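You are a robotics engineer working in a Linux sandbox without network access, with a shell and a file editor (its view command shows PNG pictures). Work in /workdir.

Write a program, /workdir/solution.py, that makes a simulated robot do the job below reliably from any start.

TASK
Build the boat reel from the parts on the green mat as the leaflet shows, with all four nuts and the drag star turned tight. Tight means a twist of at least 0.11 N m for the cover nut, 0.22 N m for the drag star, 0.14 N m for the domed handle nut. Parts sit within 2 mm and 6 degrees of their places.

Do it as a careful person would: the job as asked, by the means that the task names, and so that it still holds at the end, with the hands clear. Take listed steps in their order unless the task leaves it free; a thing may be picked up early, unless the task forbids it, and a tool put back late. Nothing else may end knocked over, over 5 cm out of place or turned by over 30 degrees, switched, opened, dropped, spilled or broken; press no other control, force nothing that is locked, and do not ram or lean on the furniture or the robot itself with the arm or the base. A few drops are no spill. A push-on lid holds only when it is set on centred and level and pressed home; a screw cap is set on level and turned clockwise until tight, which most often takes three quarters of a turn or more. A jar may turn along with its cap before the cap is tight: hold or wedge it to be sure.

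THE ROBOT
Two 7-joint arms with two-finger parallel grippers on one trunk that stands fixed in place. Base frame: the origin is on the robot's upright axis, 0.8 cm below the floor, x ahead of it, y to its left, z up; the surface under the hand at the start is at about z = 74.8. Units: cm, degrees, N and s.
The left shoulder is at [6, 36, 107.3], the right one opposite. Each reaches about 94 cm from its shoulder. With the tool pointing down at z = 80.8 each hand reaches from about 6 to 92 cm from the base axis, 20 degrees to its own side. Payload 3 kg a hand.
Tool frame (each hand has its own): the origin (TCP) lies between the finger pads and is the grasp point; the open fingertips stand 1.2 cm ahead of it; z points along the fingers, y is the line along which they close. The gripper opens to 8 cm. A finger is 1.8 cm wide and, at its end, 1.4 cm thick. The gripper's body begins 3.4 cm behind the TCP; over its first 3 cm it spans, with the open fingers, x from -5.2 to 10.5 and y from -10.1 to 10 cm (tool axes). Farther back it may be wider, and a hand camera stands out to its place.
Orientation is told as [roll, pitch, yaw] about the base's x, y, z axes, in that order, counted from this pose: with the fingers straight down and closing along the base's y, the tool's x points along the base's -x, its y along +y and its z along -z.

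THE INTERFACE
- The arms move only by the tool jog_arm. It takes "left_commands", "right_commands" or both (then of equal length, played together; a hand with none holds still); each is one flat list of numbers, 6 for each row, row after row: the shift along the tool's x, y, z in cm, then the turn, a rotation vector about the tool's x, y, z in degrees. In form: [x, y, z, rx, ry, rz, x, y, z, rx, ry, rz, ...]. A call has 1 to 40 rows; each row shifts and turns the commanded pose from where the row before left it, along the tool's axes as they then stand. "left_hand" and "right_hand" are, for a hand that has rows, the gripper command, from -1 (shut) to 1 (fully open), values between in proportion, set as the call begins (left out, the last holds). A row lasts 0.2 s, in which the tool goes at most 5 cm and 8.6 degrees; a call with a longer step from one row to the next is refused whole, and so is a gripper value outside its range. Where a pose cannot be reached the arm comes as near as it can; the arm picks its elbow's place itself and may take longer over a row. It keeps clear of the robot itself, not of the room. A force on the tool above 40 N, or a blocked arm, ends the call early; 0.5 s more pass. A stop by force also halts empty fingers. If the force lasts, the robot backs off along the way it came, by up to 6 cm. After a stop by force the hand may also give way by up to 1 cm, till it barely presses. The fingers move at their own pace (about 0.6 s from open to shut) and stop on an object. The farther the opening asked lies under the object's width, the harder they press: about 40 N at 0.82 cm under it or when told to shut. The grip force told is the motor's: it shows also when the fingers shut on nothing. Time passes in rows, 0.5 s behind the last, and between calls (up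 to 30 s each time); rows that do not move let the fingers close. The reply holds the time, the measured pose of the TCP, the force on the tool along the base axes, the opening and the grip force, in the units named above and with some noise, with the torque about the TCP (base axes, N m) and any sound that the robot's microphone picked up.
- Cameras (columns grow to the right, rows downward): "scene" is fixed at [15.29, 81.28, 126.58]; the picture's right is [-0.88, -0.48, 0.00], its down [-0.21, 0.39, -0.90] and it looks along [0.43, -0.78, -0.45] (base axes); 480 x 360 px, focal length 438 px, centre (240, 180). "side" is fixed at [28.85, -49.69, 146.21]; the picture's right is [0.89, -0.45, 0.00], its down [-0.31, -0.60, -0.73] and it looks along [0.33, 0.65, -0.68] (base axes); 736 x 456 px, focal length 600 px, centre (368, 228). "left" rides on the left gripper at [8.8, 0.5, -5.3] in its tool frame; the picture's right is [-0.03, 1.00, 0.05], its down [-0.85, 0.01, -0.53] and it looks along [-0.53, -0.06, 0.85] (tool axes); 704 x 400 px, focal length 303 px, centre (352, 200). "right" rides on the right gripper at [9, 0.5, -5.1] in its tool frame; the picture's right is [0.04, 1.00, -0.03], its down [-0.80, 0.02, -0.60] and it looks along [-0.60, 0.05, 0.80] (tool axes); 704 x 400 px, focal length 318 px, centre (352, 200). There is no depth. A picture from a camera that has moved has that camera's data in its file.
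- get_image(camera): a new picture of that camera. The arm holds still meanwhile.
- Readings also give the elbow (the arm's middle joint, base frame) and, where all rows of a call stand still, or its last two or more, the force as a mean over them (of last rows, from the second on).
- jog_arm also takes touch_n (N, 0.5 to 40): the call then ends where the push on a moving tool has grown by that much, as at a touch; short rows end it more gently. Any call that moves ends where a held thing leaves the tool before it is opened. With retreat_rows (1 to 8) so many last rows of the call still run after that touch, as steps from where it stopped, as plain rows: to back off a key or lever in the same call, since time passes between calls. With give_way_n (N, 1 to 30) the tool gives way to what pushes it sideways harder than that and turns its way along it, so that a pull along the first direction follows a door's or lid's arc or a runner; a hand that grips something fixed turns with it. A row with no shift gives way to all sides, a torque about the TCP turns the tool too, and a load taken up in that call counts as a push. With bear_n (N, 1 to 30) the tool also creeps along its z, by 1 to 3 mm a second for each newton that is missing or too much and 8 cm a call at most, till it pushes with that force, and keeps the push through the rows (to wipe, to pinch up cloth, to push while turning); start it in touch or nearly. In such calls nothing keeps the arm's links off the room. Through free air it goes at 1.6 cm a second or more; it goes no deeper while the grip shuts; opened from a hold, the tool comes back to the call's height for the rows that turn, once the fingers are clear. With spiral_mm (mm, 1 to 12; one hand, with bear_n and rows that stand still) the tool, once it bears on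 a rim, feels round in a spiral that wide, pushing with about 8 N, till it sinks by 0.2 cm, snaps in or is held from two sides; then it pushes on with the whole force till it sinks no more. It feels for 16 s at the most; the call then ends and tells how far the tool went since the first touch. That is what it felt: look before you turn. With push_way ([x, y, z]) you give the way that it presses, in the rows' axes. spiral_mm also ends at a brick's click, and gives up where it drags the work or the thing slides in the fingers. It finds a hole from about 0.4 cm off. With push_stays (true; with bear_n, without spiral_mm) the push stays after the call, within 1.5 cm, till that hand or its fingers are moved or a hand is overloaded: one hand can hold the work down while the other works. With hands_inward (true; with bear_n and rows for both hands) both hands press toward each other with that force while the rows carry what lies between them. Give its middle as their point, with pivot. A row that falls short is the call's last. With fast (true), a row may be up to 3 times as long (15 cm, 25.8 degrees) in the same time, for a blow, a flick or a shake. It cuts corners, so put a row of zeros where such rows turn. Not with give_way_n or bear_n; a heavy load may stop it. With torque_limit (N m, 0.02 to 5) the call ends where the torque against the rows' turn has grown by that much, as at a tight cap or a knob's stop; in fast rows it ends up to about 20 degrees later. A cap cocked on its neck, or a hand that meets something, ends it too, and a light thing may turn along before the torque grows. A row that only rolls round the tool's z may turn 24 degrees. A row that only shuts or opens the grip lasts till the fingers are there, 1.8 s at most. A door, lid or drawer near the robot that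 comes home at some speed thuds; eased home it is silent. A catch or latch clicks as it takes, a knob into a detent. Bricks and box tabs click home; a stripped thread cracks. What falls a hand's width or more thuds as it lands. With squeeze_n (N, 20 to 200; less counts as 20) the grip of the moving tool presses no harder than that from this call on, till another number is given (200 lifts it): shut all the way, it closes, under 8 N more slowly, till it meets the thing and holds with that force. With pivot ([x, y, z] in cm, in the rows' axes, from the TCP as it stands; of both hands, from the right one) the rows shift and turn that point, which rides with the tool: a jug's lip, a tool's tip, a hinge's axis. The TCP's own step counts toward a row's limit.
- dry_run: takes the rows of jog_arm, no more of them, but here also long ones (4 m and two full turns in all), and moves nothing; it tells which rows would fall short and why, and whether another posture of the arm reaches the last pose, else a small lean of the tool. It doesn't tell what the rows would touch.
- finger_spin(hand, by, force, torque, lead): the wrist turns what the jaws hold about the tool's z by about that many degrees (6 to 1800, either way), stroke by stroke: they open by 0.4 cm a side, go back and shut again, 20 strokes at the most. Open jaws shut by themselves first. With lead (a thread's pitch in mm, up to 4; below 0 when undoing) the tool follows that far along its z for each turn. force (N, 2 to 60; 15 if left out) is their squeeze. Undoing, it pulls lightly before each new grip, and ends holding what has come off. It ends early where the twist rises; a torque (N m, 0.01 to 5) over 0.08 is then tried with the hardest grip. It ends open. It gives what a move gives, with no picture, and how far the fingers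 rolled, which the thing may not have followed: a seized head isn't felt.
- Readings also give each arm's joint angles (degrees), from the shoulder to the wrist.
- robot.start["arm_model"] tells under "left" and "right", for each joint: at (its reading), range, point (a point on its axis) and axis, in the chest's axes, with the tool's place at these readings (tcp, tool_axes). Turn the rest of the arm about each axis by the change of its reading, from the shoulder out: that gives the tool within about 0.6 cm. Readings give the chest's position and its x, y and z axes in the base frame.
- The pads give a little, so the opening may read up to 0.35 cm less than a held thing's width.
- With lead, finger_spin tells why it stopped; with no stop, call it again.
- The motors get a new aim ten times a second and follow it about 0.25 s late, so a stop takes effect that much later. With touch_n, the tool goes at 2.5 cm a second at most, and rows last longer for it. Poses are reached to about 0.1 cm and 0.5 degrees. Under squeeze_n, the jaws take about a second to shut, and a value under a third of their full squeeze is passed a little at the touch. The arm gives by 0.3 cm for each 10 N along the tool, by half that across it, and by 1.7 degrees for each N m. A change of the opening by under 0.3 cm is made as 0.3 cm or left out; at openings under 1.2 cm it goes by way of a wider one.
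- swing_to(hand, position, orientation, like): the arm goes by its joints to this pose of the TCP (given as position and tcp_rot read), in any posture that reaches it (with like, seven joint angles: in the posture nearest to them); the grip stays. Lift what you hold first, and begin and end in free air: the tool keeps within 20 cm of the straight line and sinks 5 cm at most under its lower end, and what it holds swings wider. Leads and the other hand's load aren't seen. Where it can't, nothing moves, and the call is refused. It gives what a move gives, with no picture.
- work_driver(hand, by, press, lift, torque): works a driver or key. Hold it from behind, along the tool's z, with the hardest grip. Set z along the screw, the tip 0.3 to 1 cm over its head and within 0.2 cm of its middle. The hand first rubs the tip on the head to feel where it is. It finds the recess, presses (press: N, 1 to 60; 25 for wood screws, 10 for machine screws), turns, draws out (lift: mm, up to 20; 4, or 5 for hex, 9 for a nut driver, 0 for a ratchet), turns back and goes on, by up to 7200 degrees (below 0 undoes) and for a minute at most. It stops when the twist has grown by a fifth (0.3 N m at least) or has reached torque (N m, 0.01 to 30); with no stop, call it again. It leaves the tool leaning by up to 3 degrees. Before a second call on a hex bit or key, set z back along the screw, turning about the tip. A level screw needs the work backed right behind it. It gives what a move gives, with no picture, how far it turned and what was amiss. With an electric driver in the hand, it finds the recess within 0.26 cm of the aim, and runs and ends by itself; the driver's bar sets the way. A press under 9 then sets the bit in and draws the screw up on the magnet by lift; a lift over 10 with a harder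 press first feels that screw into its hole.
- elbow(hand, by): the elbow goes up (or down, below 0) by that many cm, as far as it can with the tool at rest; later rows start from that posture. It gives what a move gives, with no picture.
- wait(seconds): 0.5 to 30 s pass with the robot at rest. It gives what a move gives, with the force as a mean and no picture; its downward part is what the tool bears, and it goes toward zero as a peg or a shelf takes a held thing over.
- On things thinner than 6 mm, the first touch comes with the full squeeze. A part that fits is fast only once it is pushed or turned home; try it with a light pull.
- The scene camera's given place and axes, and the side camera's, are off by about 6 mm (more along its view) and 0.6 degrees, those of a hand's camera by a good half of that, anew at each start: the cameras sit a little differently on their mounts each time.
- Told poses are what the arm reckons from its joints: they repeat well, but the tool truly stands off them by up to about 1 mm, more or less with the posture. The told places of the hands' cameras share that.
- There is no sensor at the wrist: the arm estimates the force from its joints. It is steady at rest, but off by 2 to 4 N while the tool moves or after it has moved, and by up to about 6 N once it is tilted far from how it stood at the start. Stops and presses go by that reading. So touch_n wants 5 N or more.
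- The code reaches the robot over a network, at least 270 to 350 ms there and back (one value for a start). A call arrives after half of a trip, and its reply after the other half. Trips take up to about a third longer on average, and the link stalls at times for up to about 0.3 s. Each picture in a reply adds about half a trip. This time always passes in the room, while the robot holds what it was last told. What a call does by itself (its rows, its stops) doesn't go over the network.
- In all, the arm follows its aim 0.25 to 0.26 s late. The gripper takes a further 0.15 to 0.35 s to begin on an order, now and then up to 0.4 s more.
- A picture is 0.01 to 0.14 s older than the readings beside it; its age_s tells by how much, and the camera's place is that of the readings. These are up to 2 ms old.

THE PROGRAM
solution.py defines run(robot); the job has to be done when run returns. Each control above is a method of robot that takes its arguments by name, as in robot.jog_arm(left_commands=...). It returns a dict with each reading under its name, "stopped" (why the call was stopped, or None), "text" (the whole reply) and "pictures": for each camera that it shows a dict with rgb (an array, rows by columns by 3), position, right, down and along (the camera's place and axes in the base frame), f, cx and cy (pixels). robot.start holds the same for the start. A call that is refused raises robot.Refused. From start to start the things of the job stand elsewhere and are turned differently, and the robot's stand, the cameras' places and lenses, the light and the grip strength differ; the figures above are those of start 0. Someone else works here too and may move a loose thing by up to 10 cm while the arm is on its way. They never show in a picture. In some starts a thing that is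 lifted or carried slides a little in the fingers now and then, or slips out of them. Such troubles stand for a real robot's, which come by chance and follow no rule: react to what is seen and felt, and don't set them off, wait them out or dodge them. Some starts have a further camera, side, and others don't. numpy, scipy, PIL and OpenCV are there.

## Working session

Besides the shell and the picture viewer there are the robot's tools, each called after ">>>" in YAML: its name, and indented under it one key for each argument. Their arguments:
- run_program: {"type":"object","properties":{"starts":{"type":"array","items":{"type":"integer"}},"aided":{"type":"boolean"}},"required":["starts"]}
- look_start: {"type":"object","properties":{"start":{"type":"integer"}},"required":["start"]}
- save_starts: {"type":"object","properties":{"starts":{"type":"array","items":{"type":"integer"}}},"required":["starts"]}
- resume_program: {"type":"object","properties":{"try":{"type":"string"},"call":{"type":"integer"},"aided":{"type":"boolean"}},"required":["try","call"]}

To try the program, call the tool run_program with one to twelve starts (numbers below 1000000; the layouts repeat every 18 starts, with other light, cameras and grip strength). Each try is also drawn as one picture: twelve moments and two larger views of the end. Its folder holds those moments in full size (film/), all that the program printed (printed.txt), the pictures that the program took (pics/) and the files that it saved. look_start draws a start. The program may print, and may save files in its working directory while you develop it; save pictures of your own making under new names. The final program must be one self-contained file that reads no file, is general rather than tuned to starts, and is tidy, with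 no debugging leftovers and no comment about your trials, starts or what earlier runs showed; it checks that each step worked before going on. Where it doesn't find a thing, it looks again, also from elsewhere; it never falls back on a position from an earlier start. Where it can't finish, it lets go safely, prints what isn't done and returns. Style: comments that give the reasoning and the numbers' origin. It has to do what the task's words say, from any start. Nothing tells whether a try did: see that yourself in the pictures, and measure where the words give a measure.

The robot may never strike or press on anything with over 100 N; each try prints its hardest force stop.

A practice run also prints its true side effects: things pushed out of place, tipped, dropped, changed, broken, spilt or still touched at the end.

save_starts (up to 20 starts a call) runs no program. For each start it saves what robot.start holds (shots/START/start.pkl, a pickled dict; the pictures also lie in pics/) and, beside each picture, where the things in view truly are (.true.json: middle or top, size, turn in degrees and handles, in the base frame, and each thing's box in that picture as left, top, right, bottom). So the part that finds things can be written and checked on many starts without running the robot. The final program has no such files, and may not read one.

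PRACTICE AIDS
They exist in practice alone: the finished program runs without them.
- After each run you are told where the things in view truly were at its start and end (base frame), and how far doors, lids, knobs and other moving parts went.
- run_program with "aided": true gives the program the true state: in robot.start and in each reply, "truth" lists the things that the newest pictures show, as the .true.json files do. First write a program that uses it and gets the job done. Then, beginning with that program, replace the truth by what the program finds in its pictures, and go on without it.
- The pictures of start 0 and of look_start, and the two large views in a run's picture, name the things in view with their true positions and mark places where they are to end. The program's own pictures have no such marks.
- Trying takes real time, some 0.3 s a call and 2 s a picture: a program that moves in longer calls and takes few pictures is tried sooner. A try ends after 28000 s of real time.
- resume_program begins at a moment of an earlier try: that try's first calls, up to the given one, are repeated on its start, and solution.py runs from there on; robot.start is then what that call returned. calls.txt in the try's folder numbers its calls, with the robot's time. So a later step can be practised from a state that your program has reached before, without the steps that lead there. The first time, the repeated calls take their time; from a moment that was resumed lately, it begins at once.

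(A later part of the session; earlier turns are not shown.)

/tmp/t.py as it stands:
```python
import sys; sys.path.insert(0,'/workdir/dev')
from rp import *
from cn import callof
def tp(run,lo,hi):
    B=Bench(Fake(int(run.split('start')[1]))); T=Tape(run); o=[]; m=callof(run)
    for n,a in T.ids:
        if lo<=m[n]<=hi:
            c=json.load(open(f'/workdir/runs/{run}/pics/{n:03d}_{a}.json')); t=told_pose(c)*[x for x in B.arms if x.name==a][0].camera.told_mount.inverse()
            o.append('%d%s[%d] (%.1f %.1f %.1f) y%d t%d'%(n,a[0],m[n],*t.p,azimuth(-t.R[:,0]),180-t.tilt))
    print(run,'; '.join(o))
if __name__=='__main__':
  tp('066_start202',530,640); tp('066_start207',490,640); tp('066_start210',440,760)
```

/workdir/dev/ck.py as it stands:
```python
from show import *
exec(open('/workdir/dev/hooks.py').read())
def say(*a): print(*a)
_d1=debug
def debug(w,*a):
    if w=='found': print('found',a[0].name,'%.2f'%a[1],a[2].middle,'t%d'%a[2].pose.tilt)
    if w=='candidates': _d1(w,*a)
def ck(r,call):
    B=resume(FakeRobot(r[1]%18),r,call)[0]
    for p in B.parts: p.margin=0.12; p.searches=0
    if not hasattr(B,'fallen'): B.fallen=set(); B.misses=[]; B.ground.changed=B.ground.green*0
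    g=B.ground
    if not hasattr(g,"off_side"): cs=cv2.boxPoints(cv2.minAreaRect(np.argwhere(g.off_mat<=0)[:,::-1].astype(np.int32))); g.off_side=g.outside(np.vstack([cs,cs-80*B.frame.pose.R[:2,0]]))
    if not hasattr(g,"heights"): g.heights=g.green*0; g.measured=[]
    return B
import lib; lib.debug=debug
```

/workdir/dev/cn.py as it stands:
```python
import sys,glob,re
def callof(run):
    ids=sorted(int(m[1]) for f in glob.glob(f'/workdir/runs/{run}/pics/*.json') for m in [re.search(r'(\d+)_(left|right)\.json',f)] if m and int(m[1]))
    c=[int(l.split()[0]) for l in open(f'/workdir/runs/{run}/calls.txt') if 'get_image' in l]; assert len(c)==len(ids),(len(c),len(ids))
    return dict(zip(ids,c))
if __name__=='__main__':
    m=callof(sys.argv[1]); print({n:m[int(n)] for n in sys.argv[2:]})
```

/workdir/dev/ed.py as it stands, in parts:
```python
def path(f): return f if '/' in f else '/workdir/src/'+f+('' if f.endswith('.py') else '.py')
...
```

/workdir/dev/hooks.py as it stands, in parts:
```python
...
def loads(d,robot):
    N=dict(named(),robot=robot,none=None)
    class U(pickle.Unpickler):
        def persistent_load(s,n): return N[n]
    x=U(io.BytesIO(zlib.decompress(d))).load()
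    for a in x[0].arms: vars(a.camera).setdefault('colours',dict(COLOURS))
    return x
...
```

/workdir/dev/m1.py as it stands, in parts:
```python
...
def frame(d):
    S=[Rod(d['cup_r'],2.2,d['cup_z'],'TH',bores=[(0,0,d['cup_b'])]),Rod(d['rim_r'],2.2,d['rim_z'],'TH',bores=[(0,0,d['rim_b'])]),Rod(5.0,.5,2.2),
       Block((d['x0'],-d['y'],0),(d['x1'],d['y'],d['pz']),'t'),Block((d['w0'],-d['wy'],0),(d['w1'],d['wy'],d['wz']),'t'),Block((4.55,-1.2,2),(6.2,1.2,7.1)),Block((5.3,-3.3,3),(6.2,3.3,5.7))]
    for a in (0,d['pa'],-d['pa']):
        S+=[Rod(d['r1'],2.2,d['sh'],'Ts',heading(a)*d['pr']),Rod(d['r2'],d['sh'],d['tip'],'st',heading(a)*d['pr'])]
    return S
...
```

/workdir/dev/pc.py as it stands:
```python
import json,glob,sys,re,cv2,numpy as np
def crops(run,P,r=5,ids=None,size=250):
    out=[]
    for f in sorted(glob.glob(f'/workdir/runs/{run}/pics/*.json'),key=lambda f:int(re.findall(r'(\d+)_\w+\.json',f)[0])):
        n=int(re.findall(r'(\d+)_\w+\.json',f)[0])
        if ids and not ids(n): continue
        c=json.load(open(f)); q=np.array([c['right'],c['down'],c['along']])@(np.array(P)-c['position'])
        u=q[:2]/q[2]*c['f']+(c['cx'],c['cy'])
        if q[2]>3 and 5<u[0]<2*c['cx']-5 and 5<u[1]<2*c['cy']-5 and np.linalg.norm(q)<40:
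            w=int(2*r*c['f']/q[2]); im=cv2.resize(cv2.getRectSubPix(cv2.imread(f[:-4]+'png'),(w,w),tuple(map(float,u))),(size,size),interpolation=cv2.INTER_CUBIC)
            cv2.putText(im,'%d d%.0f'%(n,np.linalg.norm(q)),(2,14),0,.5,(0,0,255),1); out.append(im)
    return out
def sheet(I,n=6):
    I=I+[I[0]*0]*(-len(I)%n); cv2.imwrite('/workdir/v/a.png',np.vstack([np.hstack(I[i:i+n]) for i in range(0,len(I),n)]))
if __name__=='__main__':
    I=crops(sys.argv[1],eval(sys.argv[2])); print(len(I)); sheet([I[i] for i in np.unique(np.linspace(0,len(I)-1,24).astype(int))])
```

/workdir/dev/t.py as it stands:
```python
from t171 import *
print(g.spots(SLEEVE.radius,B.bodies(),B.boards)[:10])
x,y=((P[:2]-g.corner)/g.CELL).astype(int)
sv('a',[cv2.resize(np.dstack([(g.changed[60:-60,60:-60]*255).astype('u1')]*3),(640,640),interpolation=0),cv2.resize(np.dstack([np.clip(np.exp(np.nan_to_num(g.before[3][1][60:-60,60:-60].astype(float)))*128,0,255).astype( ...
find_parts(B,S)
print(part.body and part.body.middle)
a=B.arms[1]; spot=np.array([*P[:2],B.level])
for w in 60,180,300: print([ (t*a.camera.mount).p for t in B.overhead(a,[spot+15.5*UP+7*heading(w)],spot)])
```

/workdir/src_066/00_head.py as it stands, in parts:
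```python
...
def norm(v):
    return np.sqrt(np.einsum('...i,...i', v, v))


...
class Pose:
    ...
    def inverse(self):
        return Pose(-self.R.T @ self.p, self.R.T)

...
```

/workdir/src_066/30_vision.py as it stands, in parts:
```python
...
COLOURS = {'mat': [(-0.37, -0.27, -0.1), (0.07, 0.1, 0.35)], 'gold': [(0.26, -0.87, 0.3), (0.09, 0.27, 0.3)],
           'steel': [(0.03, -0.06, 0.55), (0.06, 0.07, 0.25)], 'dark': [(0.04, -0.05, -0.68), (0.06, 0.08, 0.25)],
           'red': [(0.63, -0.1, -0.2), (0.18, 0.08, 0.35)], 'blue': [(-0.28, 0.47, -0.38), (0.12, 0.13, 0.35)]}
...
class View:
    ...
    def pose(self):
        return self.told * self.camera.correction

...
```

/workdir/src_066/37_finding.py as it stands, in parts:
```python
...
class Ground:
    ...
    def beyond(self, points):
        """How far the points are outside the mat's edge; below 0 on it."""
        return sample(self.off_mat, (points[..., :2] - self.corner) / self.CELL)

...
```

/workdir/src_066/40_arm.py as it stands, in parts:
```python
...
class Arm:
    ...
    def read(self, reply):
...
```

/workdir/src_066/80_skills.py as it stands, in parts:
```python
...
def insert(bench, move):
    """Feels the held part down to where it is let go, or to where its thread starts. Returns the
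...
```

View /workdir/runs/066_start210/film.png

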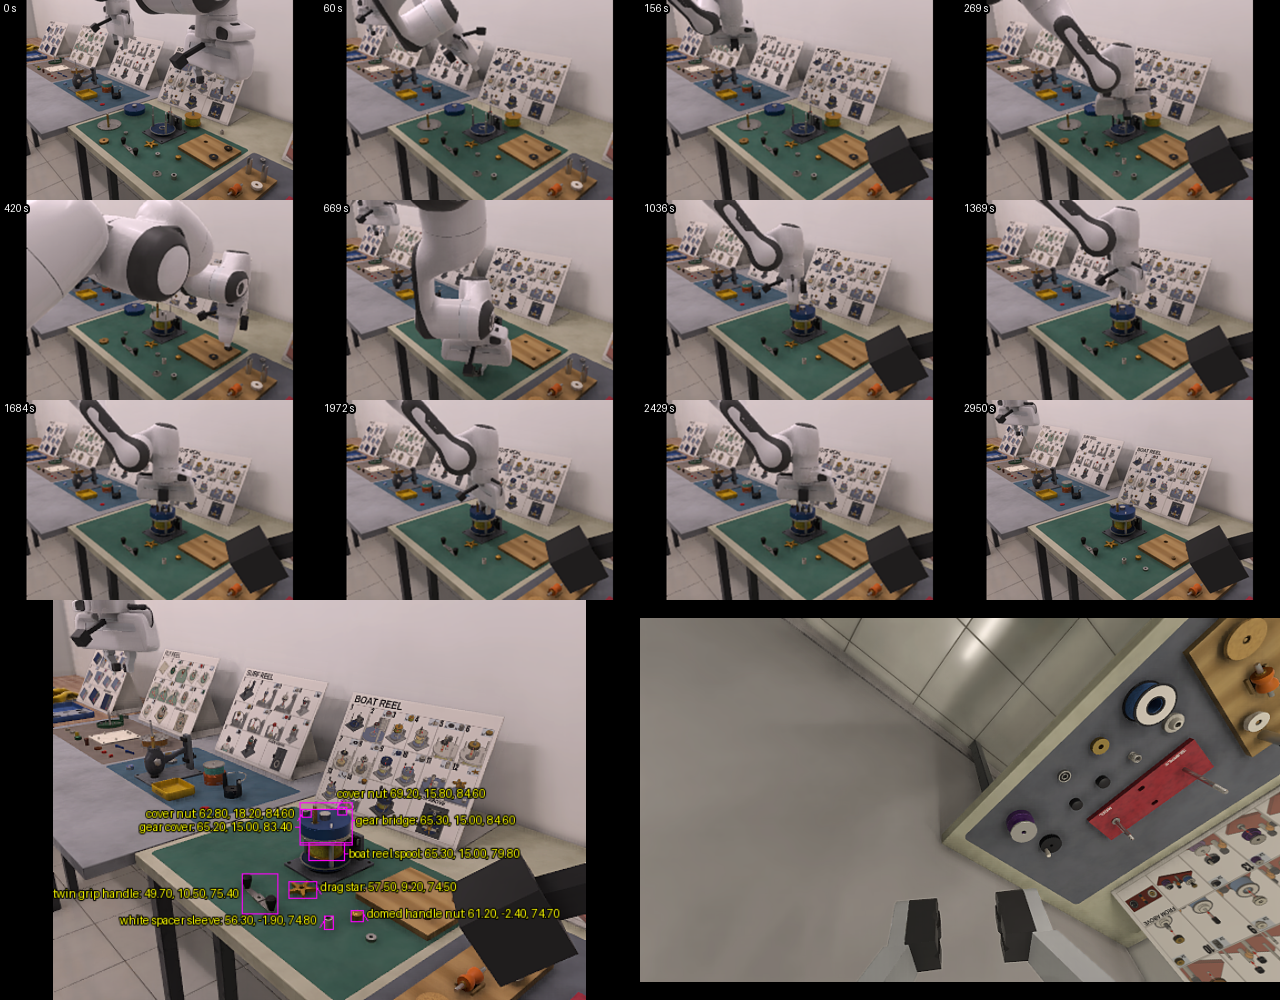

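```bash
cd /workdir/dev; cat > /tmp/t2.py <<'E'
import sys; sys.path.insert(0,'/tmp')
from t import *
tp('066_start202',495,531); tp('066_start207',440,491); tp('066_start210',365,446); tp('066_start210',50,125)
E
python3 /tmp/t2.py; sed -n 548,559p ../runs/066_start202/calls.txt | tr '\n' ';'; echo; sed -n 455,493p ../runs/066_start207/calls.txt | tr '\n' ';'; cat /tmp/rp210.txt | tail -42; sed -n 125,175p ../src/20_models.py
```

```text
066_start202 552l[499] (62.3 29.8 87.3) y-6 t31; 554l[501] (50.9 26.9 87.4) y28 t32; 557l[504] (62.1 16.5 87.5) y-19 t32; 559l[506] (46.7 27.4 81.0) y-139 t21; 562l[509] (46.4 25.1 80.0) y-15 t31; 564l[511] (50.3 14.8 80.0) y-109 t31; 569r[515] (48.4 26.1 83.8) y157 t46; 571r[517] (48.5 26.1 77.3) y157 t47; 573r[519] (48.4 26.2 74.7) y157 t47; 575r[521] (48.4 26.2 74.7) y157 t47; 579r[525] (44.6 18.7 80.7) y102 t22
066_start207 538l[488] (60.8 -8.6 87.1) y-155 t0; 540l[490] (60.8 -8.6 94.1) y-155 t0
066_start210 450l[403] (62.8 18.2 87.8) y-135 t0; 452l[405] (62.8 18.2 94.8) y-135 t0; 456l[408] (52.6 59.9 84.2) y70 t0; 458l[410] (52.6 59.9 77.8) y70 t0; 460l[412] (52.6 59.9 75.3) y70 t0; 462l[414] (52.6 59.9 75.3) y70 t0; 466l[418] (64.5 11.2 91.2) y0 t0; 468l[420] (64.5 11.2 87.8) y0 t0; 475l[427] (64.5 11.2 91.2) y0 t0; 477l[429] (64.5 11.2 87.7) y0 t0; 485l[436] (64.5 11.2 91.2) y0 t0; 487l[438] (64.5 11.2 87.8) y0 t0; 494l[445] (64.4 11.2 91.2) y0 t0
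066_start210 63r[50] (75.3 -2.8 91.4) y158 t31; 70l[55] (50.1 59.1 101.0) y-103 t32; 72l[57] (53.3 62.3 101.0) y-103 t32; 74l[59] (47.0 62.2 101.0) y-103 t32; 76l[61] (47.0 55.9 101.0) y-103 t32; 79l[63] (53.3 55.9 101.0) y-103 t32; 83l[66] (84.7 3.7 84.9) y149 t23; 85l[68] (84.6 3.8 78.5) y149 t23; 88l[70] (84.6 3.7 75.9) y149 t23; 90l[72] (84.6 3.7 75.9) y150 t24; 94l[75] (56.2 -2.0 82.0) y-95 t24; 102l[82] (76.9 29.3 84.6) y20 t0; 104l[84] (77.0 29.4 78.2) y20 t0; 106l[86] (76.8 29.3 75.7) y20 t0; 108l[88] (76.9 29.3 75.8) y20 t0; 113l[92] (65.2 15.1 88.4) y69 t0; 116l[94] (65.3 15.0 79.5) y69 t0; 130l[106] (65.1 15.2 80.4) y69 t0; 132l[108] (65.1 15.2 87.4) y69 t0; 135l[111] (79.1 15.2 89.1) y20 t0; 137l[113] (79.1 15.1 82.6) y20 t0; 140l[115] (79.2 15.1 80.2) y20 t0; 142l[117] (79.2 15.1 80.2) y20 t0; 145l[120] (65.2 15.1 92.7) y-110 t0; 148l[122] (65.3 15.0 84.5) y-110 t0
548 1556.1 s get_image;549 1559.5 s jog_arm;550 1560.0 s get_image;551 1562.1 s jog_arm;552 1562.4 s get_image;553 1564.4 s jog_arm;554 1568.3 s jog_arm;555 1569.8 s jog_arm;556 1571.7 s jog_arm;557 1573.3 s jog_arm;558 1576.2 s jog_arm;559 1576.7 s get_image;
455 1257.2 s jog_arm;456 1260.1 s jog_arm;457 1263.3 s jog_arm;458 1266.2 s jog_arm;459 1269.4 s jog_arm;460 1272.2 s jog_arm;461 1275.3 s jog_arm;462 1278.4 s jog_arm;463 1281.7 s jog_arm;464 1284.6 s jog_arm;465 1287.6 s jog_arm;466 1290.5 s jog_arm;467 1293.8 s jog_arm;468 1296.7 s jog_arm;469 1299.9 s jog_arm;470 1302.8 s jog_arm;471 1306.0 s jog_arm;472 1308.8 s jog_arm;473 1312.1 s jog_arm;474 1314.9 s jog_arm;475 1317.6 s jog_arm;476 1321.2 s jog_arm;477 1325.6 s jog_arm;478 1327.8 s jog_arm;479 1330.6 s jog_arm;480 1333.5 s jog_arm;481 1335.7 s jog_arm;482 1339.2 s jog_arm;483 1340.7 s jog_arm;484 1342.7 s jog_arm;485 1345.3 s jog_arm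;486 1347.0 s jog_arm;487 1348.8 s jog_arm;488 1349.2 s get_image;489 1350.9 s jog_arm;490 1351.2 s get_image;491 1358.0 s jog_arm;492 1362.6 s jog_arm;493 1363.0 s get_image;BEARING = Kind('bearing', [ring(1.09, 1.0, 0.5), Rod(1.0, 0.99, 1.0, 'H', bores=[(0, 0, 0.9)]),
                           Rod(0.66, 0.99, 1.0, 'T', bores=[(0, 0, 0.6)])],
               (1.0, [1.1, 0.5]), (0.78, 1.0), 'red', Hold(2.2, 0.52), falls=[90])
SPOOL = Kind('spool', [Rod(0.47, 0, 1.0), Rod(3.57, 1.02, 1.08, 't'), Rod(3.18, 1.1, 4.7, 's'),
                       Rod(3.57, 4.7, 4.76, 't'),
                       Rod(0.71, 4.8, 4.98, 't'), Rod(0.475, 4.98, 7.02, 's'), Rod(0.4, 7.02, 7.1, 't')],
             (4.76, [3.55]), (2.5, 4.8), 'gold', Hold(0.94, 5.3), falls=[90, 142],
             underside=[Rod(0.47, 0, 1.0, 'bs'), Rod(3.57, 1.02, 1.08, 'b'), Rod(3.57, 4.7, 4.76, 'b')])
BRIDGE = Kind('bridge', [Rod(5.13, 0, 0.4, 'tH', bores=[(0, 0, 0.5)] + [(*p, 0.27) for p in POSTS]),
                         Rod(0.47, 0.4, 5.8, 'st', SHAFT), Rod(0.3, 5.8, 6.4, '', SHAFT),
                         Rod(0.24, 6.4, 7.35, 's', SHAFT)],
              (0.4, [5.13, 0.5]), (3.5, 0.4), 'steel', Hold(0.94, 4.0, SHAFT), period=360)
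RATCHET = Kind('ratchet wheel', [ring(1.28, 0.4, 0.5, 'h'), ratchet_teeth(0.4)], (0.4, [1.42]), (0.9, 0.4), 'dark',
               Hold(2.75, 0.3, sink=0.6), period=30, falls=[180],
               underside=[ring(1.28, 0.4, 0.5, 'u'), ratchet_teeth(0)])
PINION = Kind('pinion', [ring(0.77, 1.5, 0.49, 'tH')], (1.5, [0.77, 0.49]), (0.62, 1.5), 'steel',
              Hold(1.56, 0.7), falls=[90], underside=[ring(0.87, 1.5, 0.49, 'tbsu')], ribs=(0.87, 0, 1.5))
GEAR = Kind('drive gear', [ring(1.84, 1.0, 0.5, 'tH')], (1.0, [1.82, 0.5]), (1.2, 1.0), 'gold', Hold(3.54, 0.3))
DISC = Kind('drag disc', [ring(1.59, 0.2, 0.52, 'th')], (0.2, [1.6]), (1.1, 0.2), 'dark', Hold(3.2, 0.3, sink=0.6))
PLATE = Kind('pressure plate', [ring(1.48, 0.18, 0.5, 't'), Rod(0.71, 0.18, 0.86, 'tH', bores=[(0, 0, 0.5)])],
             (0.18, [1.48]), (1.15, 0.18), 'steel', Hold(1.42, 0.3), Hold(2.96, 0.3, sink=0.6), falls=[180])
COVER = Kind('gear cover', [Rod(5.12, 0, 2.6, 'tsh', bores=[(*SHAFT, 0.78)] + [(*p, 0.26) for p in POSTS]),
                            Rod(1.08, 2.6, 3.77, 'Ts')],
             (2.6, [5.12]), (3.6, 2.6), 'blue', Hold(2.16, 2.85), period=360)
NUT = Kind('cover nut', [ring(0.6, 0.3, 0.26, ''), Rod(0.85, 0.3, 1.2, 'tH', bores=[(0, 0, 0.26)])],
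           (1.2, [0.85, 0.26]), (0.56, 1.2), 'steel', Hold(1.66, 0.25), falls=[42, 90, 180], ribs=(0.85, 0.3, 1.2))
SLEEVE = Kind('spacer sleeve', [ring(0.745, 1.67, 0.51, 'tsbH')], (1.67, [0.745, 0.51]), (0.63, 1.67), 'steel',
              Hold(1.48, 0.5), falls=[90])
STAR = Kind('drag star', star_shape(), (1.0, [0.515]), (0.7, 1.0), 'gold',
            # One pad on an arm's end, one between two arms, where a finger that leans much rides up on one of them.
            Hold(4.3, 0.25, (0.55, 0), (90, 270), tilt=12),
            Hold(5.15, 0.25, (0.7, 0), (0, 180)),  # across the ends of two arms
            period=72, falls=[180], underside=[ring(1.05, 0.5, 0.515, 'bu'), star_arms(0.3)])
HANDLE = Kind('handle', handle_shape(), (2.68, [0.98]), (0.5, 3.0), 'dark',
              Hold(1.6, 0.12, closing=(0, 180)), Hold(1.9, 1.7, (4.59, 0)), mark=(4.59, 0), period=180,
              falls=[85], underside=handle_profile())
CAP = Kind('handle nut', [ring(0.68, 0.3, 0.26, ''), Rod(0.98, 0.3, 1.25, 'tbs'), Rod(0.6, 1.25, 1.46)],
           (1.25, [1.0]), (0.6, 1.35), 'gold', Hold(1.94, 0.25), falls=[90, 180],
           underside=[ring(0.68, 0.3, 0.26, 'bsu'), Rod(0.76, 1.25, 1.26, 't')], ribs=(0.98, 0.3, 1.25))


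# ---------------------------------------------------------------- the hand
# Cross sections (z, x0, x1, y0, y1) in the tool frame; a finger's y counts from its pad.

TIP = 1.2  # the fingertips stand this far ahead of the TCP
FINGER_TIP = [(TIP, -0.9, 0.9, 0, 1.3), (-0.6, -0.9, 0.9, 0, 1.35)]
FINGER_NECK = [(-0.6, -1.05, 1.05, 0.7, 1.6), (-2.3, -1.05, 1.05, 1.6, 2.7), (-3.6, -1.05, 1.05, 1.2, 2.7)]
FINGER = np.vstack([tapered_box(FINGER_TIP, 0.35), tapered_box(FINGER_NECK, 0.45)])
FLANGE = [Block((-4.6, -8.5, -16), (4.6, 8.5, -10.5)), Block((-6, -6, -27), (6, 6, -16))]  # the arm's last link
HOUSING = np.vstack([
    tapered_box([(-3.4, -1.5, 1.5, -9.9, 9.9), (-4.3, -1.85, 1.85, -10.2, 10.2)], 0.45),
```

```bash
cd /workdir/dev; cat > /tmp/c.py <<'E'
import sys; sys.path.insert(0,'/workdir/dev')
from pc import *
I=crops('066_start202',(44.5,18.8,74),r=3.5,ids=lambda n:n in (592,594,601,603,605,607))
I+=crops('066_start207',(60.9,-8.5,84.5),r=5,ids=lambda n:495<=n<=543)[-12:]
print(len(I)); sheet(I[:24])
E
python3 /tmp/c.py; sed -n 60,200p ../src/40_arm.py
```

```text
9
    def spare(self, tool):
        """How far the pose keeps off the arm's limits: 0 just within them, 1 at ease."""
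        wrist, bend, roll = self.posture(tool)
        return min(UPPER_ARM + FOREARM - 0.5 - norm(wrist - self.shoulder),
                   (norm((wrist - self.shoulder)[:2]) - 21) / 2,
                   (bend - 6) / 4, 166 - bend, (roll - self.roll_range[0] - 6) / 6, (self.roll_range[1] - 6 - roll) / 6)

    def strain(self, tool):
        """A cost that grows toward the arm's limits."""
        spare = self.spare(tool)
        return 1.5 / spare if spare > 0.1 else np.inf

    def between(self, a, b, step=4.0, twist=7.5):
        """Poses from a (not included) to b, rolling the way round that joint 7 allows."""
        lean = rotvec_of(swing(a.R[:, 2], b.R[:, 2]))
        expected = (self.side * (self.posture(a)[2] - self.posture(b)[2])
                    + azimuth(a.p - self.shoulder) - azimuth(b.p - self.shoulder))
        roll = expected + wrap(rotvec_of((turn(lean) @ a.R).T @ b.R)[2] - expected)
        n = max(1, math.ceil(max(norm(b.p - a.p) / step, math.hypot(norm(lean), roll) / twist)))
        return [Pose(a.p + (b.p - a.p) * t, turn(lean * t) @ a.R @ about_z(roll * t))
                for t in np.arange(1, n + 1) / n]

    def jog(self, rows, opening=None, **options):
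        if opening is not None:
            options[self.name + '_hand'] = float(np.clip(opening / 4 - 1, -1, 1))
        options[self.name + '_commands'] = [float(x) for row in rows for x in row]
        return self.read(self.robot.jog_arm(**options))

    def follow(self, poses, rest=0, **options):
        """Runs through the poses, then rests for some rows. False if it stopped or fell short."""
        poses = list(poses) + [poses[-1]] * rest
        for first in range(0, len(poses), 40):
            rows = []
            for pose in poses[first:first + 40]:
                # jog_arm keeps two decimals; what a row loses by that is made up in the next.
                step = self.aim.inverse() * pose
                rows.append(np.round([*step.p, *rotvec_of(step.R)], 2))
                self.aim = self.aim * Pose(rows[-1][:3], turn(rows[-1][3:]))
            reply = self.jog(rows, **options)
            miss = self.aim.inverse() * self.pose
            if reply['stopped'] or 'out of reach' in reply['text'] or norm(miss.p) > 1.2:
                self.aim = self.pose
                if 'left the tool' in reply['text']:
                    self.jog([STILL] * 3)  # once the fingers stand, their opening tells
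                    self.check_load()
                return False
        return True

    def go(self, goal, step=4.0, **options):
        return self.follow(self.between(self.aim, goal, step), **options)

    def shift(self, way, step=4.0, **options):
        return self.go(self.aim.moved(way), step, **options)

    def corrected(self, goal):
        """The aim for a goal, allowing for how far friction leaves the tool behind its aim."""
        return Pose(self.aim.p + goal.p - self.pose.p, goal.R @ self.pose.R.T @ self.aim.R)

    def steer(self, goal, step=1.0, **options):
        return self.go(self.corrected(goal), step, **options)

    def grip(self, opening):
        """Sets the opening and waits till the fingers stand."""
        self.jog([STILL] * 3, opening=opening)
        for _ in range(5):
            before = self.opening
            if abs(before - opening) < 0.1 or (opening == 0 and self.grip_force > 20):
                break
            self.jog([STILL] * 2)
            if abs(self.opening - before) < 0.03:
                break

    def spiral(self, force, width):
        """Lets the arm feel round for the hole under the held part, and push it in with that force."""
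        self.jog([STILL] * 5, bear_n=force, spiral_mm=10 * width, push_way=[float(x) for x in -UP @ self.aim.R])
        self.aim = self.pose

    def rub(self, force, radius):
        """Goes once round a small level circle while bearing down with that force."""
        middle = self.aim
        self.follow([middle] * 3 + [middle.moved(radius * heading(way)) for way in range(0, 361, 30)] + [middle],
                    bear_n=force)
        self.aim = self.pose

    def spin(self, angle, twist):
        """Lets the wrist turn what the fingers hold; True if that twist stopped it.
        It tells so only if given a lead."""
        reply = self.read(self.robot.finger_spin(hand=self.name, by=angle, force=60, torque=twist, lead=0.1))
        self.aim = self.pose
        return 'rose to the torque' in reply['text']

    def check_load(self, width=0.6):
        """The fingers close when they lose a part; on the reel only as far as the post or shaft that it was on."""
        if self.load and self.opening < width - 0.3:
            self.load = None
            raise Lost('it slipped out of the fingers')

    def lift_elbow(self):
        """The elbow drifts sideways as the arm works; poses repeat best with it on top."""
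        across = unit(np.cross(UP, self.posture(self.pose)[0] - self.shoulder))
        if abs((self.elbow - self.shoulder) @ across) > 7:
            try:
                self.read(self.robot.elbow(hand=self.name, by=15))
            except self.robot.Refused:
                pass
```

View /workdir/v/a.png

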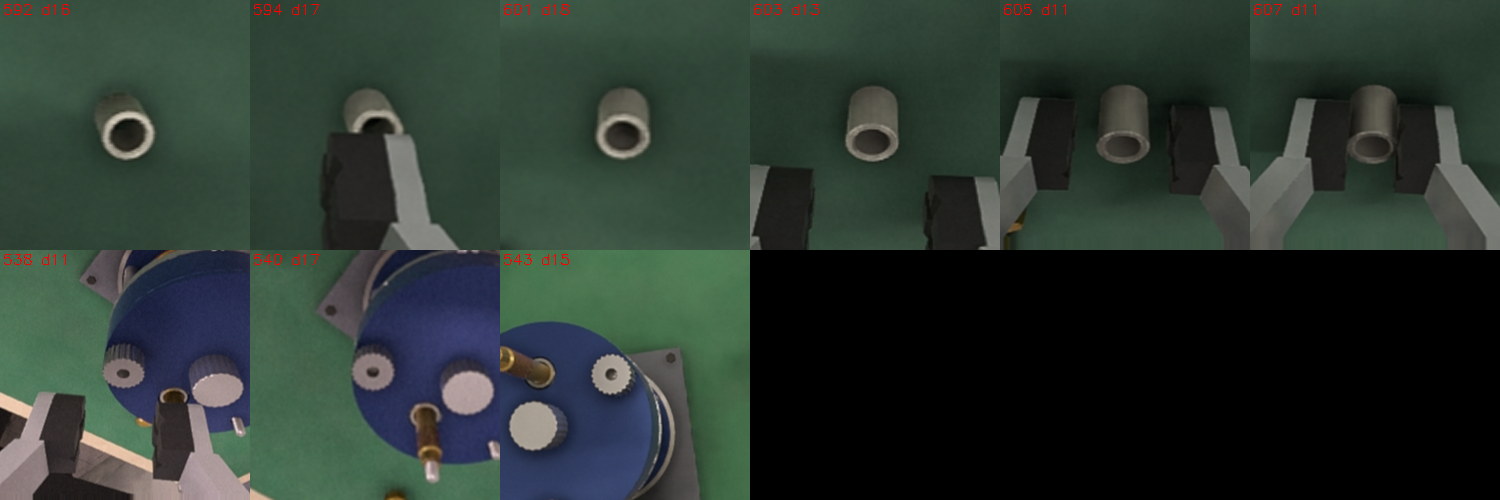

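```bash
cd /workdir/dev; cat > /tmp/t2.py <<'E'
import sys; sys.path.insert(0,'/tmp')
from t import *
tp('066_start207',315,440); tp('066_start202',480,500)
E
python3 /tmp/t2.py; sed -n 485,499p ../runs/066_start202/calls.txt | tr '\n' ';'; echo; sed -n 315,440p ../runs/066_start207/calls.txt | sed 's/ s jog_arm//; s/ s get_image/ I/' | tr '\n' ';'; cat /tmp/rp210.txt | tail -42
```

```text
066_start207 356l[316] (62.0 -12.3 94.1) y-38 t0; 360l[319] (45.6 -23.8 83.6) y-59 t0; 362l[321] (45.6 -23.9 77.0) y-59 t0; 364l[323] (45.7 -23.8 74.5) y-59 t0; 366l[325] (45.7 -23.8 74.5) y-59 t0; 369l[328] (66.0 -12.9 90.0) y44 t0; 371l[330] (66.1 -12.9 86.5) y44 t0; 406l[362] (66.0 -13.0 87.1) y-65 t0; 408l[364] (66.0 -13.0 94.1) y-65 t0; 411l[367] (40.9 -13.3 83.5) y-129 t0; 413l[369] (40.8 -13.2 77.0) y-130 t0; 415l[371] (40.8 -13.3 74.6) y-129 t0; 417l[373] (40.8 -13.3 74.6) y-129 t0; 426r[381] (52.8 -4.2 86.7) y34 t32; 428r[383] (42.2 -10.1 86.8) y36 t32; 430r[385] (52.4 -21.0 86.7) y-22 t32; 432r[387] (69.2 -7.1 89.0) y-17 t32; 434r[389] (55.4 -17.0 89.1) y-64 t32; 436r[391] (69.7 -19.5 89.1) y15 t32; 438r[393] (68.1 -11.0 89.7) y153 t31; 440r[395] (50.8 -8.2 89.7) y32 t31; 443r[397] (47.9 -32.1 89.7) y6 t32; 445r[399] (60.7 -34.4 89.7) y2 t32; 447r[401] (66.0 -31.6 89.6) y135 t31; 450l[404] (71.1 6.1 90.8) y-157 t31; 452l[406] (58.2 8.1 90.9) y-160 t32; 454l[408] (53.4 9.6 90.9) y-29 t32; 460r[413] (43.2 0.1 79.5) y128 t31; 462r[415] (32.5 -6.0 79.6) y131 t31; 464r[417] (46.9 -20.9 79.6) y-63 t32; 468l[421] (42.0 -10.2 83.5) y9 t0; 471l[423] (42.0 -10.2 77.1) y10 t0; 473l[425] (41.9 -10.3 74.6) y9 t0; 475l[427] (41.9 -10.3 74.6) y9 t0; 478l[430] (60.9 -8.5 90.0) y-45 t0; 480l[432] (60.8 -8.5 86.5) y-46 t0
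066_start202 533l[481] (60.4 16.9 94.1) y-111 t0; 538r[485] (52.4 24.9 84.1) y-150 t18; 540r[487] (52.2 24.9 77.5) y-149 t18; 542r[489] (52.2 24.9 75.1) y-149 t18; 544r[491] (52.2 24.9 75.1) y-149 t18; 552l[499] (62.3 29.8 87.3) y-6 t31
485 1377.4 s get_image;486 1381.6 s jog_arm;487 1382.0 s get_image;488 1385.3 s jog_arm;489 1385.7 s get_image;490 1387.9 s jog_arm;491 1388.2 s get_image;492 1390.1 s jog_arm;493 1393.4 s jog_arm;494 1394.8 s jog_arm;495 1396.7 s jog_arm;496 1398.4 s jog_arm;497 1406.0 s jog_arm;498 1409.7 s jog_arm;499 1410.0 s get_image;
315 782.1;316 782.4 I;317 800.9;318 802.4;319 802.7 I;320 806.8;321 807.2 I;322 810.4;323 810.7 I;324 812.8;325 813.1 I;326 815.0;327 823.2;328 823.6 I;329 826.4;330 826.7 I;331 828.9;332 831.7;333 839.6;334 841.5;335 845.5;336 849.5;337 853.4;338 857.5;339 861.5;340 865.6;341 869.7;342 873.7;343 877.5;344 881.6;345 885.5;346 889.5;347 893.5;348 897.5;349 901.5;350 905.4;351 909.4;352 913.4;353 917.2;354 921.3;355 925.4;356 928.0;357 940.7 s finger_spin;358 943.0;359 945.6;360 947.3;361 949.1;362 949.5 I;363 951.3;364 951.6 I;365 972.7;366 974.6;367 975.0 I;368 979.1;369 979.5 I;370 982.7;371 983.1 I;372 985.1;373 985.5 I;374 987.3;375 992.2;376 993.7;377 995.5;378 997.2;379 1002.5;380 1007.1;381 1007.5 I;382 1009.7;383 1010.1 I;384 1013.3;385 1013.6 I;386 1023.4;387 1023.8 I;388 1027.5;389 1027.8 I;390 1031.4;391 1031.9 I;392 1037.8;393 1038.1 I;394 1043.1;395 1043.4 I;396 1046.3;397 1046.7 I;398 1048.9;399 1049.3 I;400 1054.6;401 1054.9 I;402 1061.2;403 1068.6;404 1069.0 I;405 1071.2;406 1071.6 I;407 1076.9;408 1077.2 I;409 1109.9;410 1111.3 s elbow;411 1117.4;412 1119.0 s elbow;413 1119.4 I;414 1121.7;415 1122.0 I;416 1129.9;417 1130.3 I;418 1158.8;419 1164.7;420 1166.6;421 1166.9 I;422 1170.9;423 1171.2 I;424 1174.5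;425 1174.8 I;426 1176.8;427 1177.2 I;428 1179.0;429 1185.2;430 1185.5 I;431 1188.3;432 1188.7 I;433 1190.9;434 1193.2;435 1197.8;436 1199.5;437 1202.4;438 1205.2;439 1208.5;440 1211.2;
```

```bash
cd /workdir/dev; cat > /tmp/c.py <<'E'
import sys; sys.path.insert(0,'/workdir/dev')
from pc import *
I=crops('066_start210',(52.6,59.9,74.5),r=12,ids=lambda n:n<72)[:3]+crops('066_start210',(52.6,59.9,74.5),r=3,ids=lambda n:n<72 or n in (456,458,460,462))[-6:]
I+=crops('066_start210',(83.5,-16.7,74.5),r=12,ids=lambda n:n<72)+crops('066_start210',(83.5,-16.7,74.5),r=3,ids=lambda n:n<72)
print(len(I)); sheet(I[:18])
E
python3 /tmp/c.py; cat /tmp/rp210.txt | tail -42; ps aux | grep rp.py | head -2
```

```text
15
found gear cover 0.89 [63.99 38.52 75.74] t0
found bridge 0.88 [49.83 31.78 77.5 ] t0
found cover nut 0.88 [52.72 21.1  74.54] t0
found cover nut 0.88 [56.38  2.47 74.58] t1
found drive gear 0.87 [43.77 19.72 74.42] t1
found bearing 0.87 [76.89 29.31 74.44] t0
found drag disc 0.87 [70.19 -8.91 75.82] t1
found pressure plate 0.84 [51.73 -5.68 74.37] t1
found spool 0.80 [79.1  15.07 77.27] t0
found cover nut 0.79 [52.62 59.89 74.01] t1
found handle 0.79 [49.8  10.55 75.35] t0
found ratchet wheel 0.79 [77.48 -7.51 75.91] t6
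found pinion 0.74 [55.07 -9.92 74.87] t0
found drag star 0.74 [57.34  9.32 74.46] t0
found handle nut 0.73 [61.27 -2.37 75.41] t1
found spacer sleeve 0.65 [84.68  3.76 74.74] t2
next (70, 'left') frame [65.23 15.   74.03] 12.07913359775631 0.9346164118844468
obstacle [84.32 25.78 74.03] 17 31 [76.37  1.88 72.48] [110.34  57.5  102.31]
obstacle [73.71 -8.2  74.03] 11 0 [ 64.49 -12.55  74.03] [81.09  5.6  76.18]
bearing (array([76.9 , 29.31, 73.97]), 0, 0, np.float64(12.1))
spool (array([79.12, 15.05, 73.95]), 0, 0, np.float64(1.5))
bridge (array([49.84, 31.79, 74.07]), 64, 0, np.float64(1.1))
ratchet wheel (array([77.49, -7.53, 75.72]), 9, 0, np.float64(4.0))
pinion (array([55.07, -9.91, 74.16]), 0, 0, np.float64(5.8))
drive gear (array([43.79, 19.72, 73.95]), 0, 0, np.float64(2.5))
drag disc (array([70.19, -8.91, 75.73]), 0, 0, np.float64(2.4))
pressure plate (array([51.73, -5.67, 73.97]), 0, 0, np.float64(7.4))
gear cover (array([63.99, 38.51, 73.98]), -102, 0, np.float64(1.2))
cover nut (array([52.73, 21.1 , 73.98]), 0, 0, np.float64(4.6))
cover nut (array([56.37,  2.48, 74.02]), 0, 0, np.float64(5.9))
cover nut (array([52.62, 59.91, 73.45]), 0, 0, np.float64(10.1))
spacer sleeve (array([84.71,  3.75, 73.96]), 0, 0, np.float64(33.2))
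drag star (array([57.34,  9.32, 74.  ]), 35, 0, np.float64(14.2))
handle (array([49.81, 10.56, 73.94]), 96, 0, np.float64(6.5))
handle nut (array([61.29, -2.38, 74.72]), 0, 0, np.float64(3.7))
agent    13920  0.0  0.0   4320  2624 ?        S    13:35   0:00 grep rp.py
```

View /workdir/v/a.png

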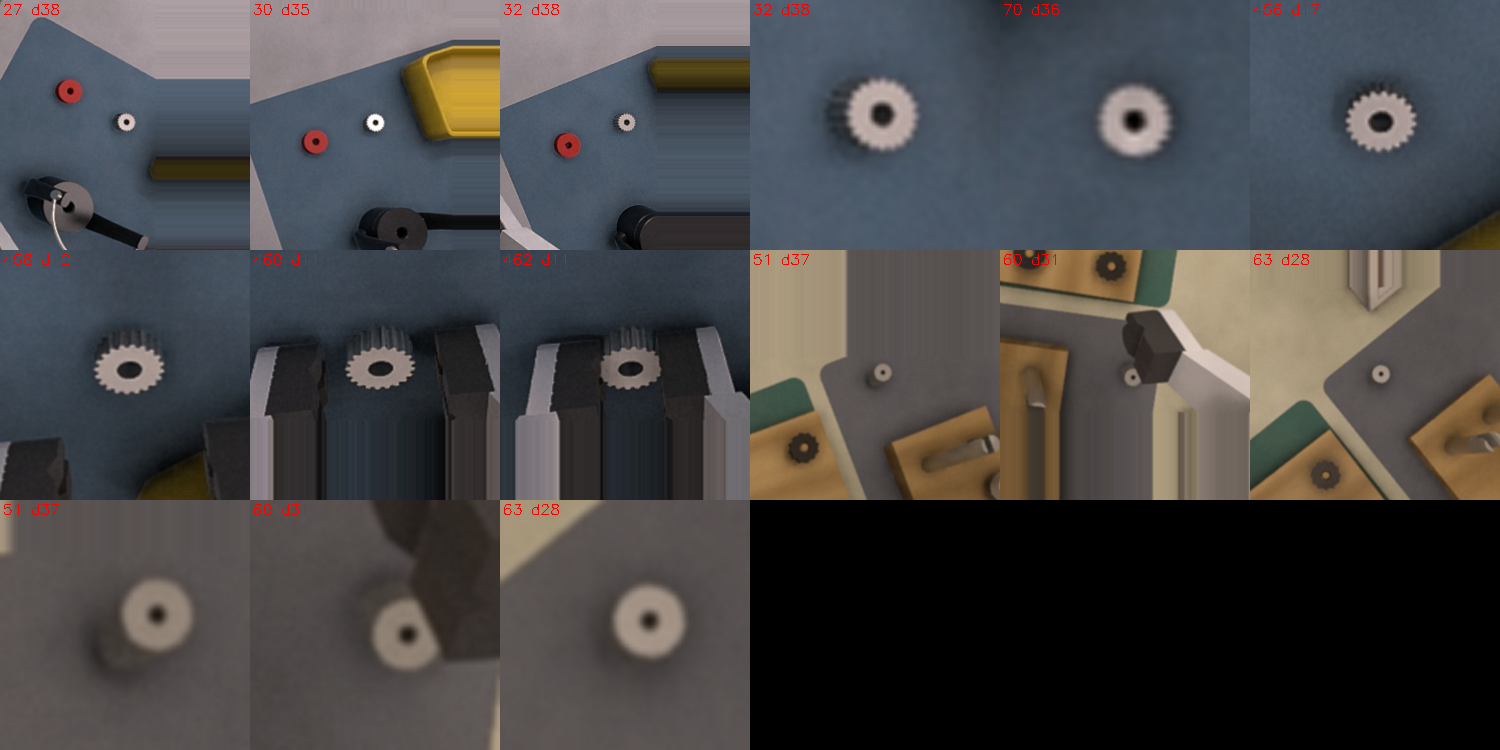

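```bash
cd /workdir/dev; cat > /tmp/g.py <<'E'
import sys; sys.path.insert(0,'/workdir/dev')
from rp import *
seen=set(); F=[(f,f.split('start')[1].split('.')[0]) for f in sorted(glob.glob('/workdir/dev/*.ck'),reverse=True)]
for d in sorted(glob.glob('/workdir/runs/*/ck'),reverse=True):
    fs=sorted(os.listdir(d),key=int)
    if fs: F.append((d+'/'+fs[0],d.split('start')[1].split('/')[0]))
I=[]
def rect(B,m):
    g=B.ground; c=cv2.boxPoints(cv2.minAreaRect(np.argwhere(m)[:,::-1].astype(np.int32))); p=B.frame.pose.inverse()(np.c_[c*g.CELL+g.corner,np.zeros(4)])
    return c,'x %.0f..%.0f y %.0f..%.0f'%(p[:,0].min(),p[:,0].max(),p[:,1].min(),p[:,1].max())
for f,n in F:
    if n in seen or len(seen)>=36: continue
    try: B=loads(open(f,'rb').read(),None)[0]
    except Exception as e: continue
    seen.add(n); g=B.ground; d=norm(g.points-B.frame.pose.p); m=(g.room>.6)&(d<42)
    lab=ndimage.label(m)[0]; m2=m&np.isin(lab,lab[d<22])
    (c,a),(c2,b)=rect(B,m),rect(B,m2); print(n,a,'|',b if a!=b else '')
    if n=='210': print(g.beyond(np.array([[52.6,59.9,74],[83.5,-16.7,74]])),[a.camera.colours['mat'] for a in B.arms],COLOURS['mat'])
    im=np.dstack([np.uint8(g.green*255)]*3); cv2.polylines(im,[np.int32(c)],True,(0,0,255)); cv2.polylines(im,[np.int32(c2)],True,(0,255,0)); cv2.putText(im,n,(2,20),0,.7,(0,255,255),2); I.append(im)
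cv2.imwrite('/workdir/v/a.png',np.vstack([np.hstack(I[i:i+3]) for i in (0,3)]))
E
python3 /tmp/g.py
```

```text
210 x -23..20 y -28..42 | x -22..14 y -28..28
[4.5  6.92] [(array([-0.3 , -0.12, -0.1 ]), array([0.07, 0.1 , 0.35])), (array([-0.32, -0.13, -0.1 ]), array([0.07, 0.1 , 0.35]))] [(-0.37, -0.27, -0.1), (0.07, 0.1, 0.35)]
198 x -22..14 y -28..28 | 
196 x -22..14 y -28..28 | 
203 x -22..14 y -28..28 | 
189 x -22..14 y -28..28 | 
188 x -22..14 y -28..27 | 
186 x -22..14 y -28..28 | 
171 x -22..14 y -28..28 | 
167 x -22..14 y -28..28 | 
185 x -22..14 y -28..28 | 
140 x -22..14 y -28..28 | 
149 x -22..14 y -28..28 | 
139 x -22..14 y -28..28 | 
153 x -22..14 y -28..28 | 
152 x -22..14 y -28..28 | 
150 x -22..14 y -28..28 | 
148 x -22..14 y -28..28 | 
142 x -22..14 y -28..28 | 
141 x -22..14 y -27..28 | 
138 x -22..14 y -28..28 | 
137 x -22..14 y -28..28 | 
136 x -22..14 y -28..28 | 
101 x -22..14 y -28..28 | 
135 x -22..14 y -28..28 | 
134 x -22..14 y -28..28 | 
133 x -22..14 y -28..28 | 
132 x -22..14 y -28..28 | 
131 x -22..14 y -28..28 | 
130 x -22..14 y -28..28 | 
129 x -22..14 y -28..28 | 
128 x -22..14 y -28..28 | 
127 x -22..14 y -28..28 | 
126 x -22..14 y -27..28 | 
125 x -22..14 y -28..28 | 
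124 x -22..14 y -28..28 | 
110 x -22..14 y -28..28 | 
```

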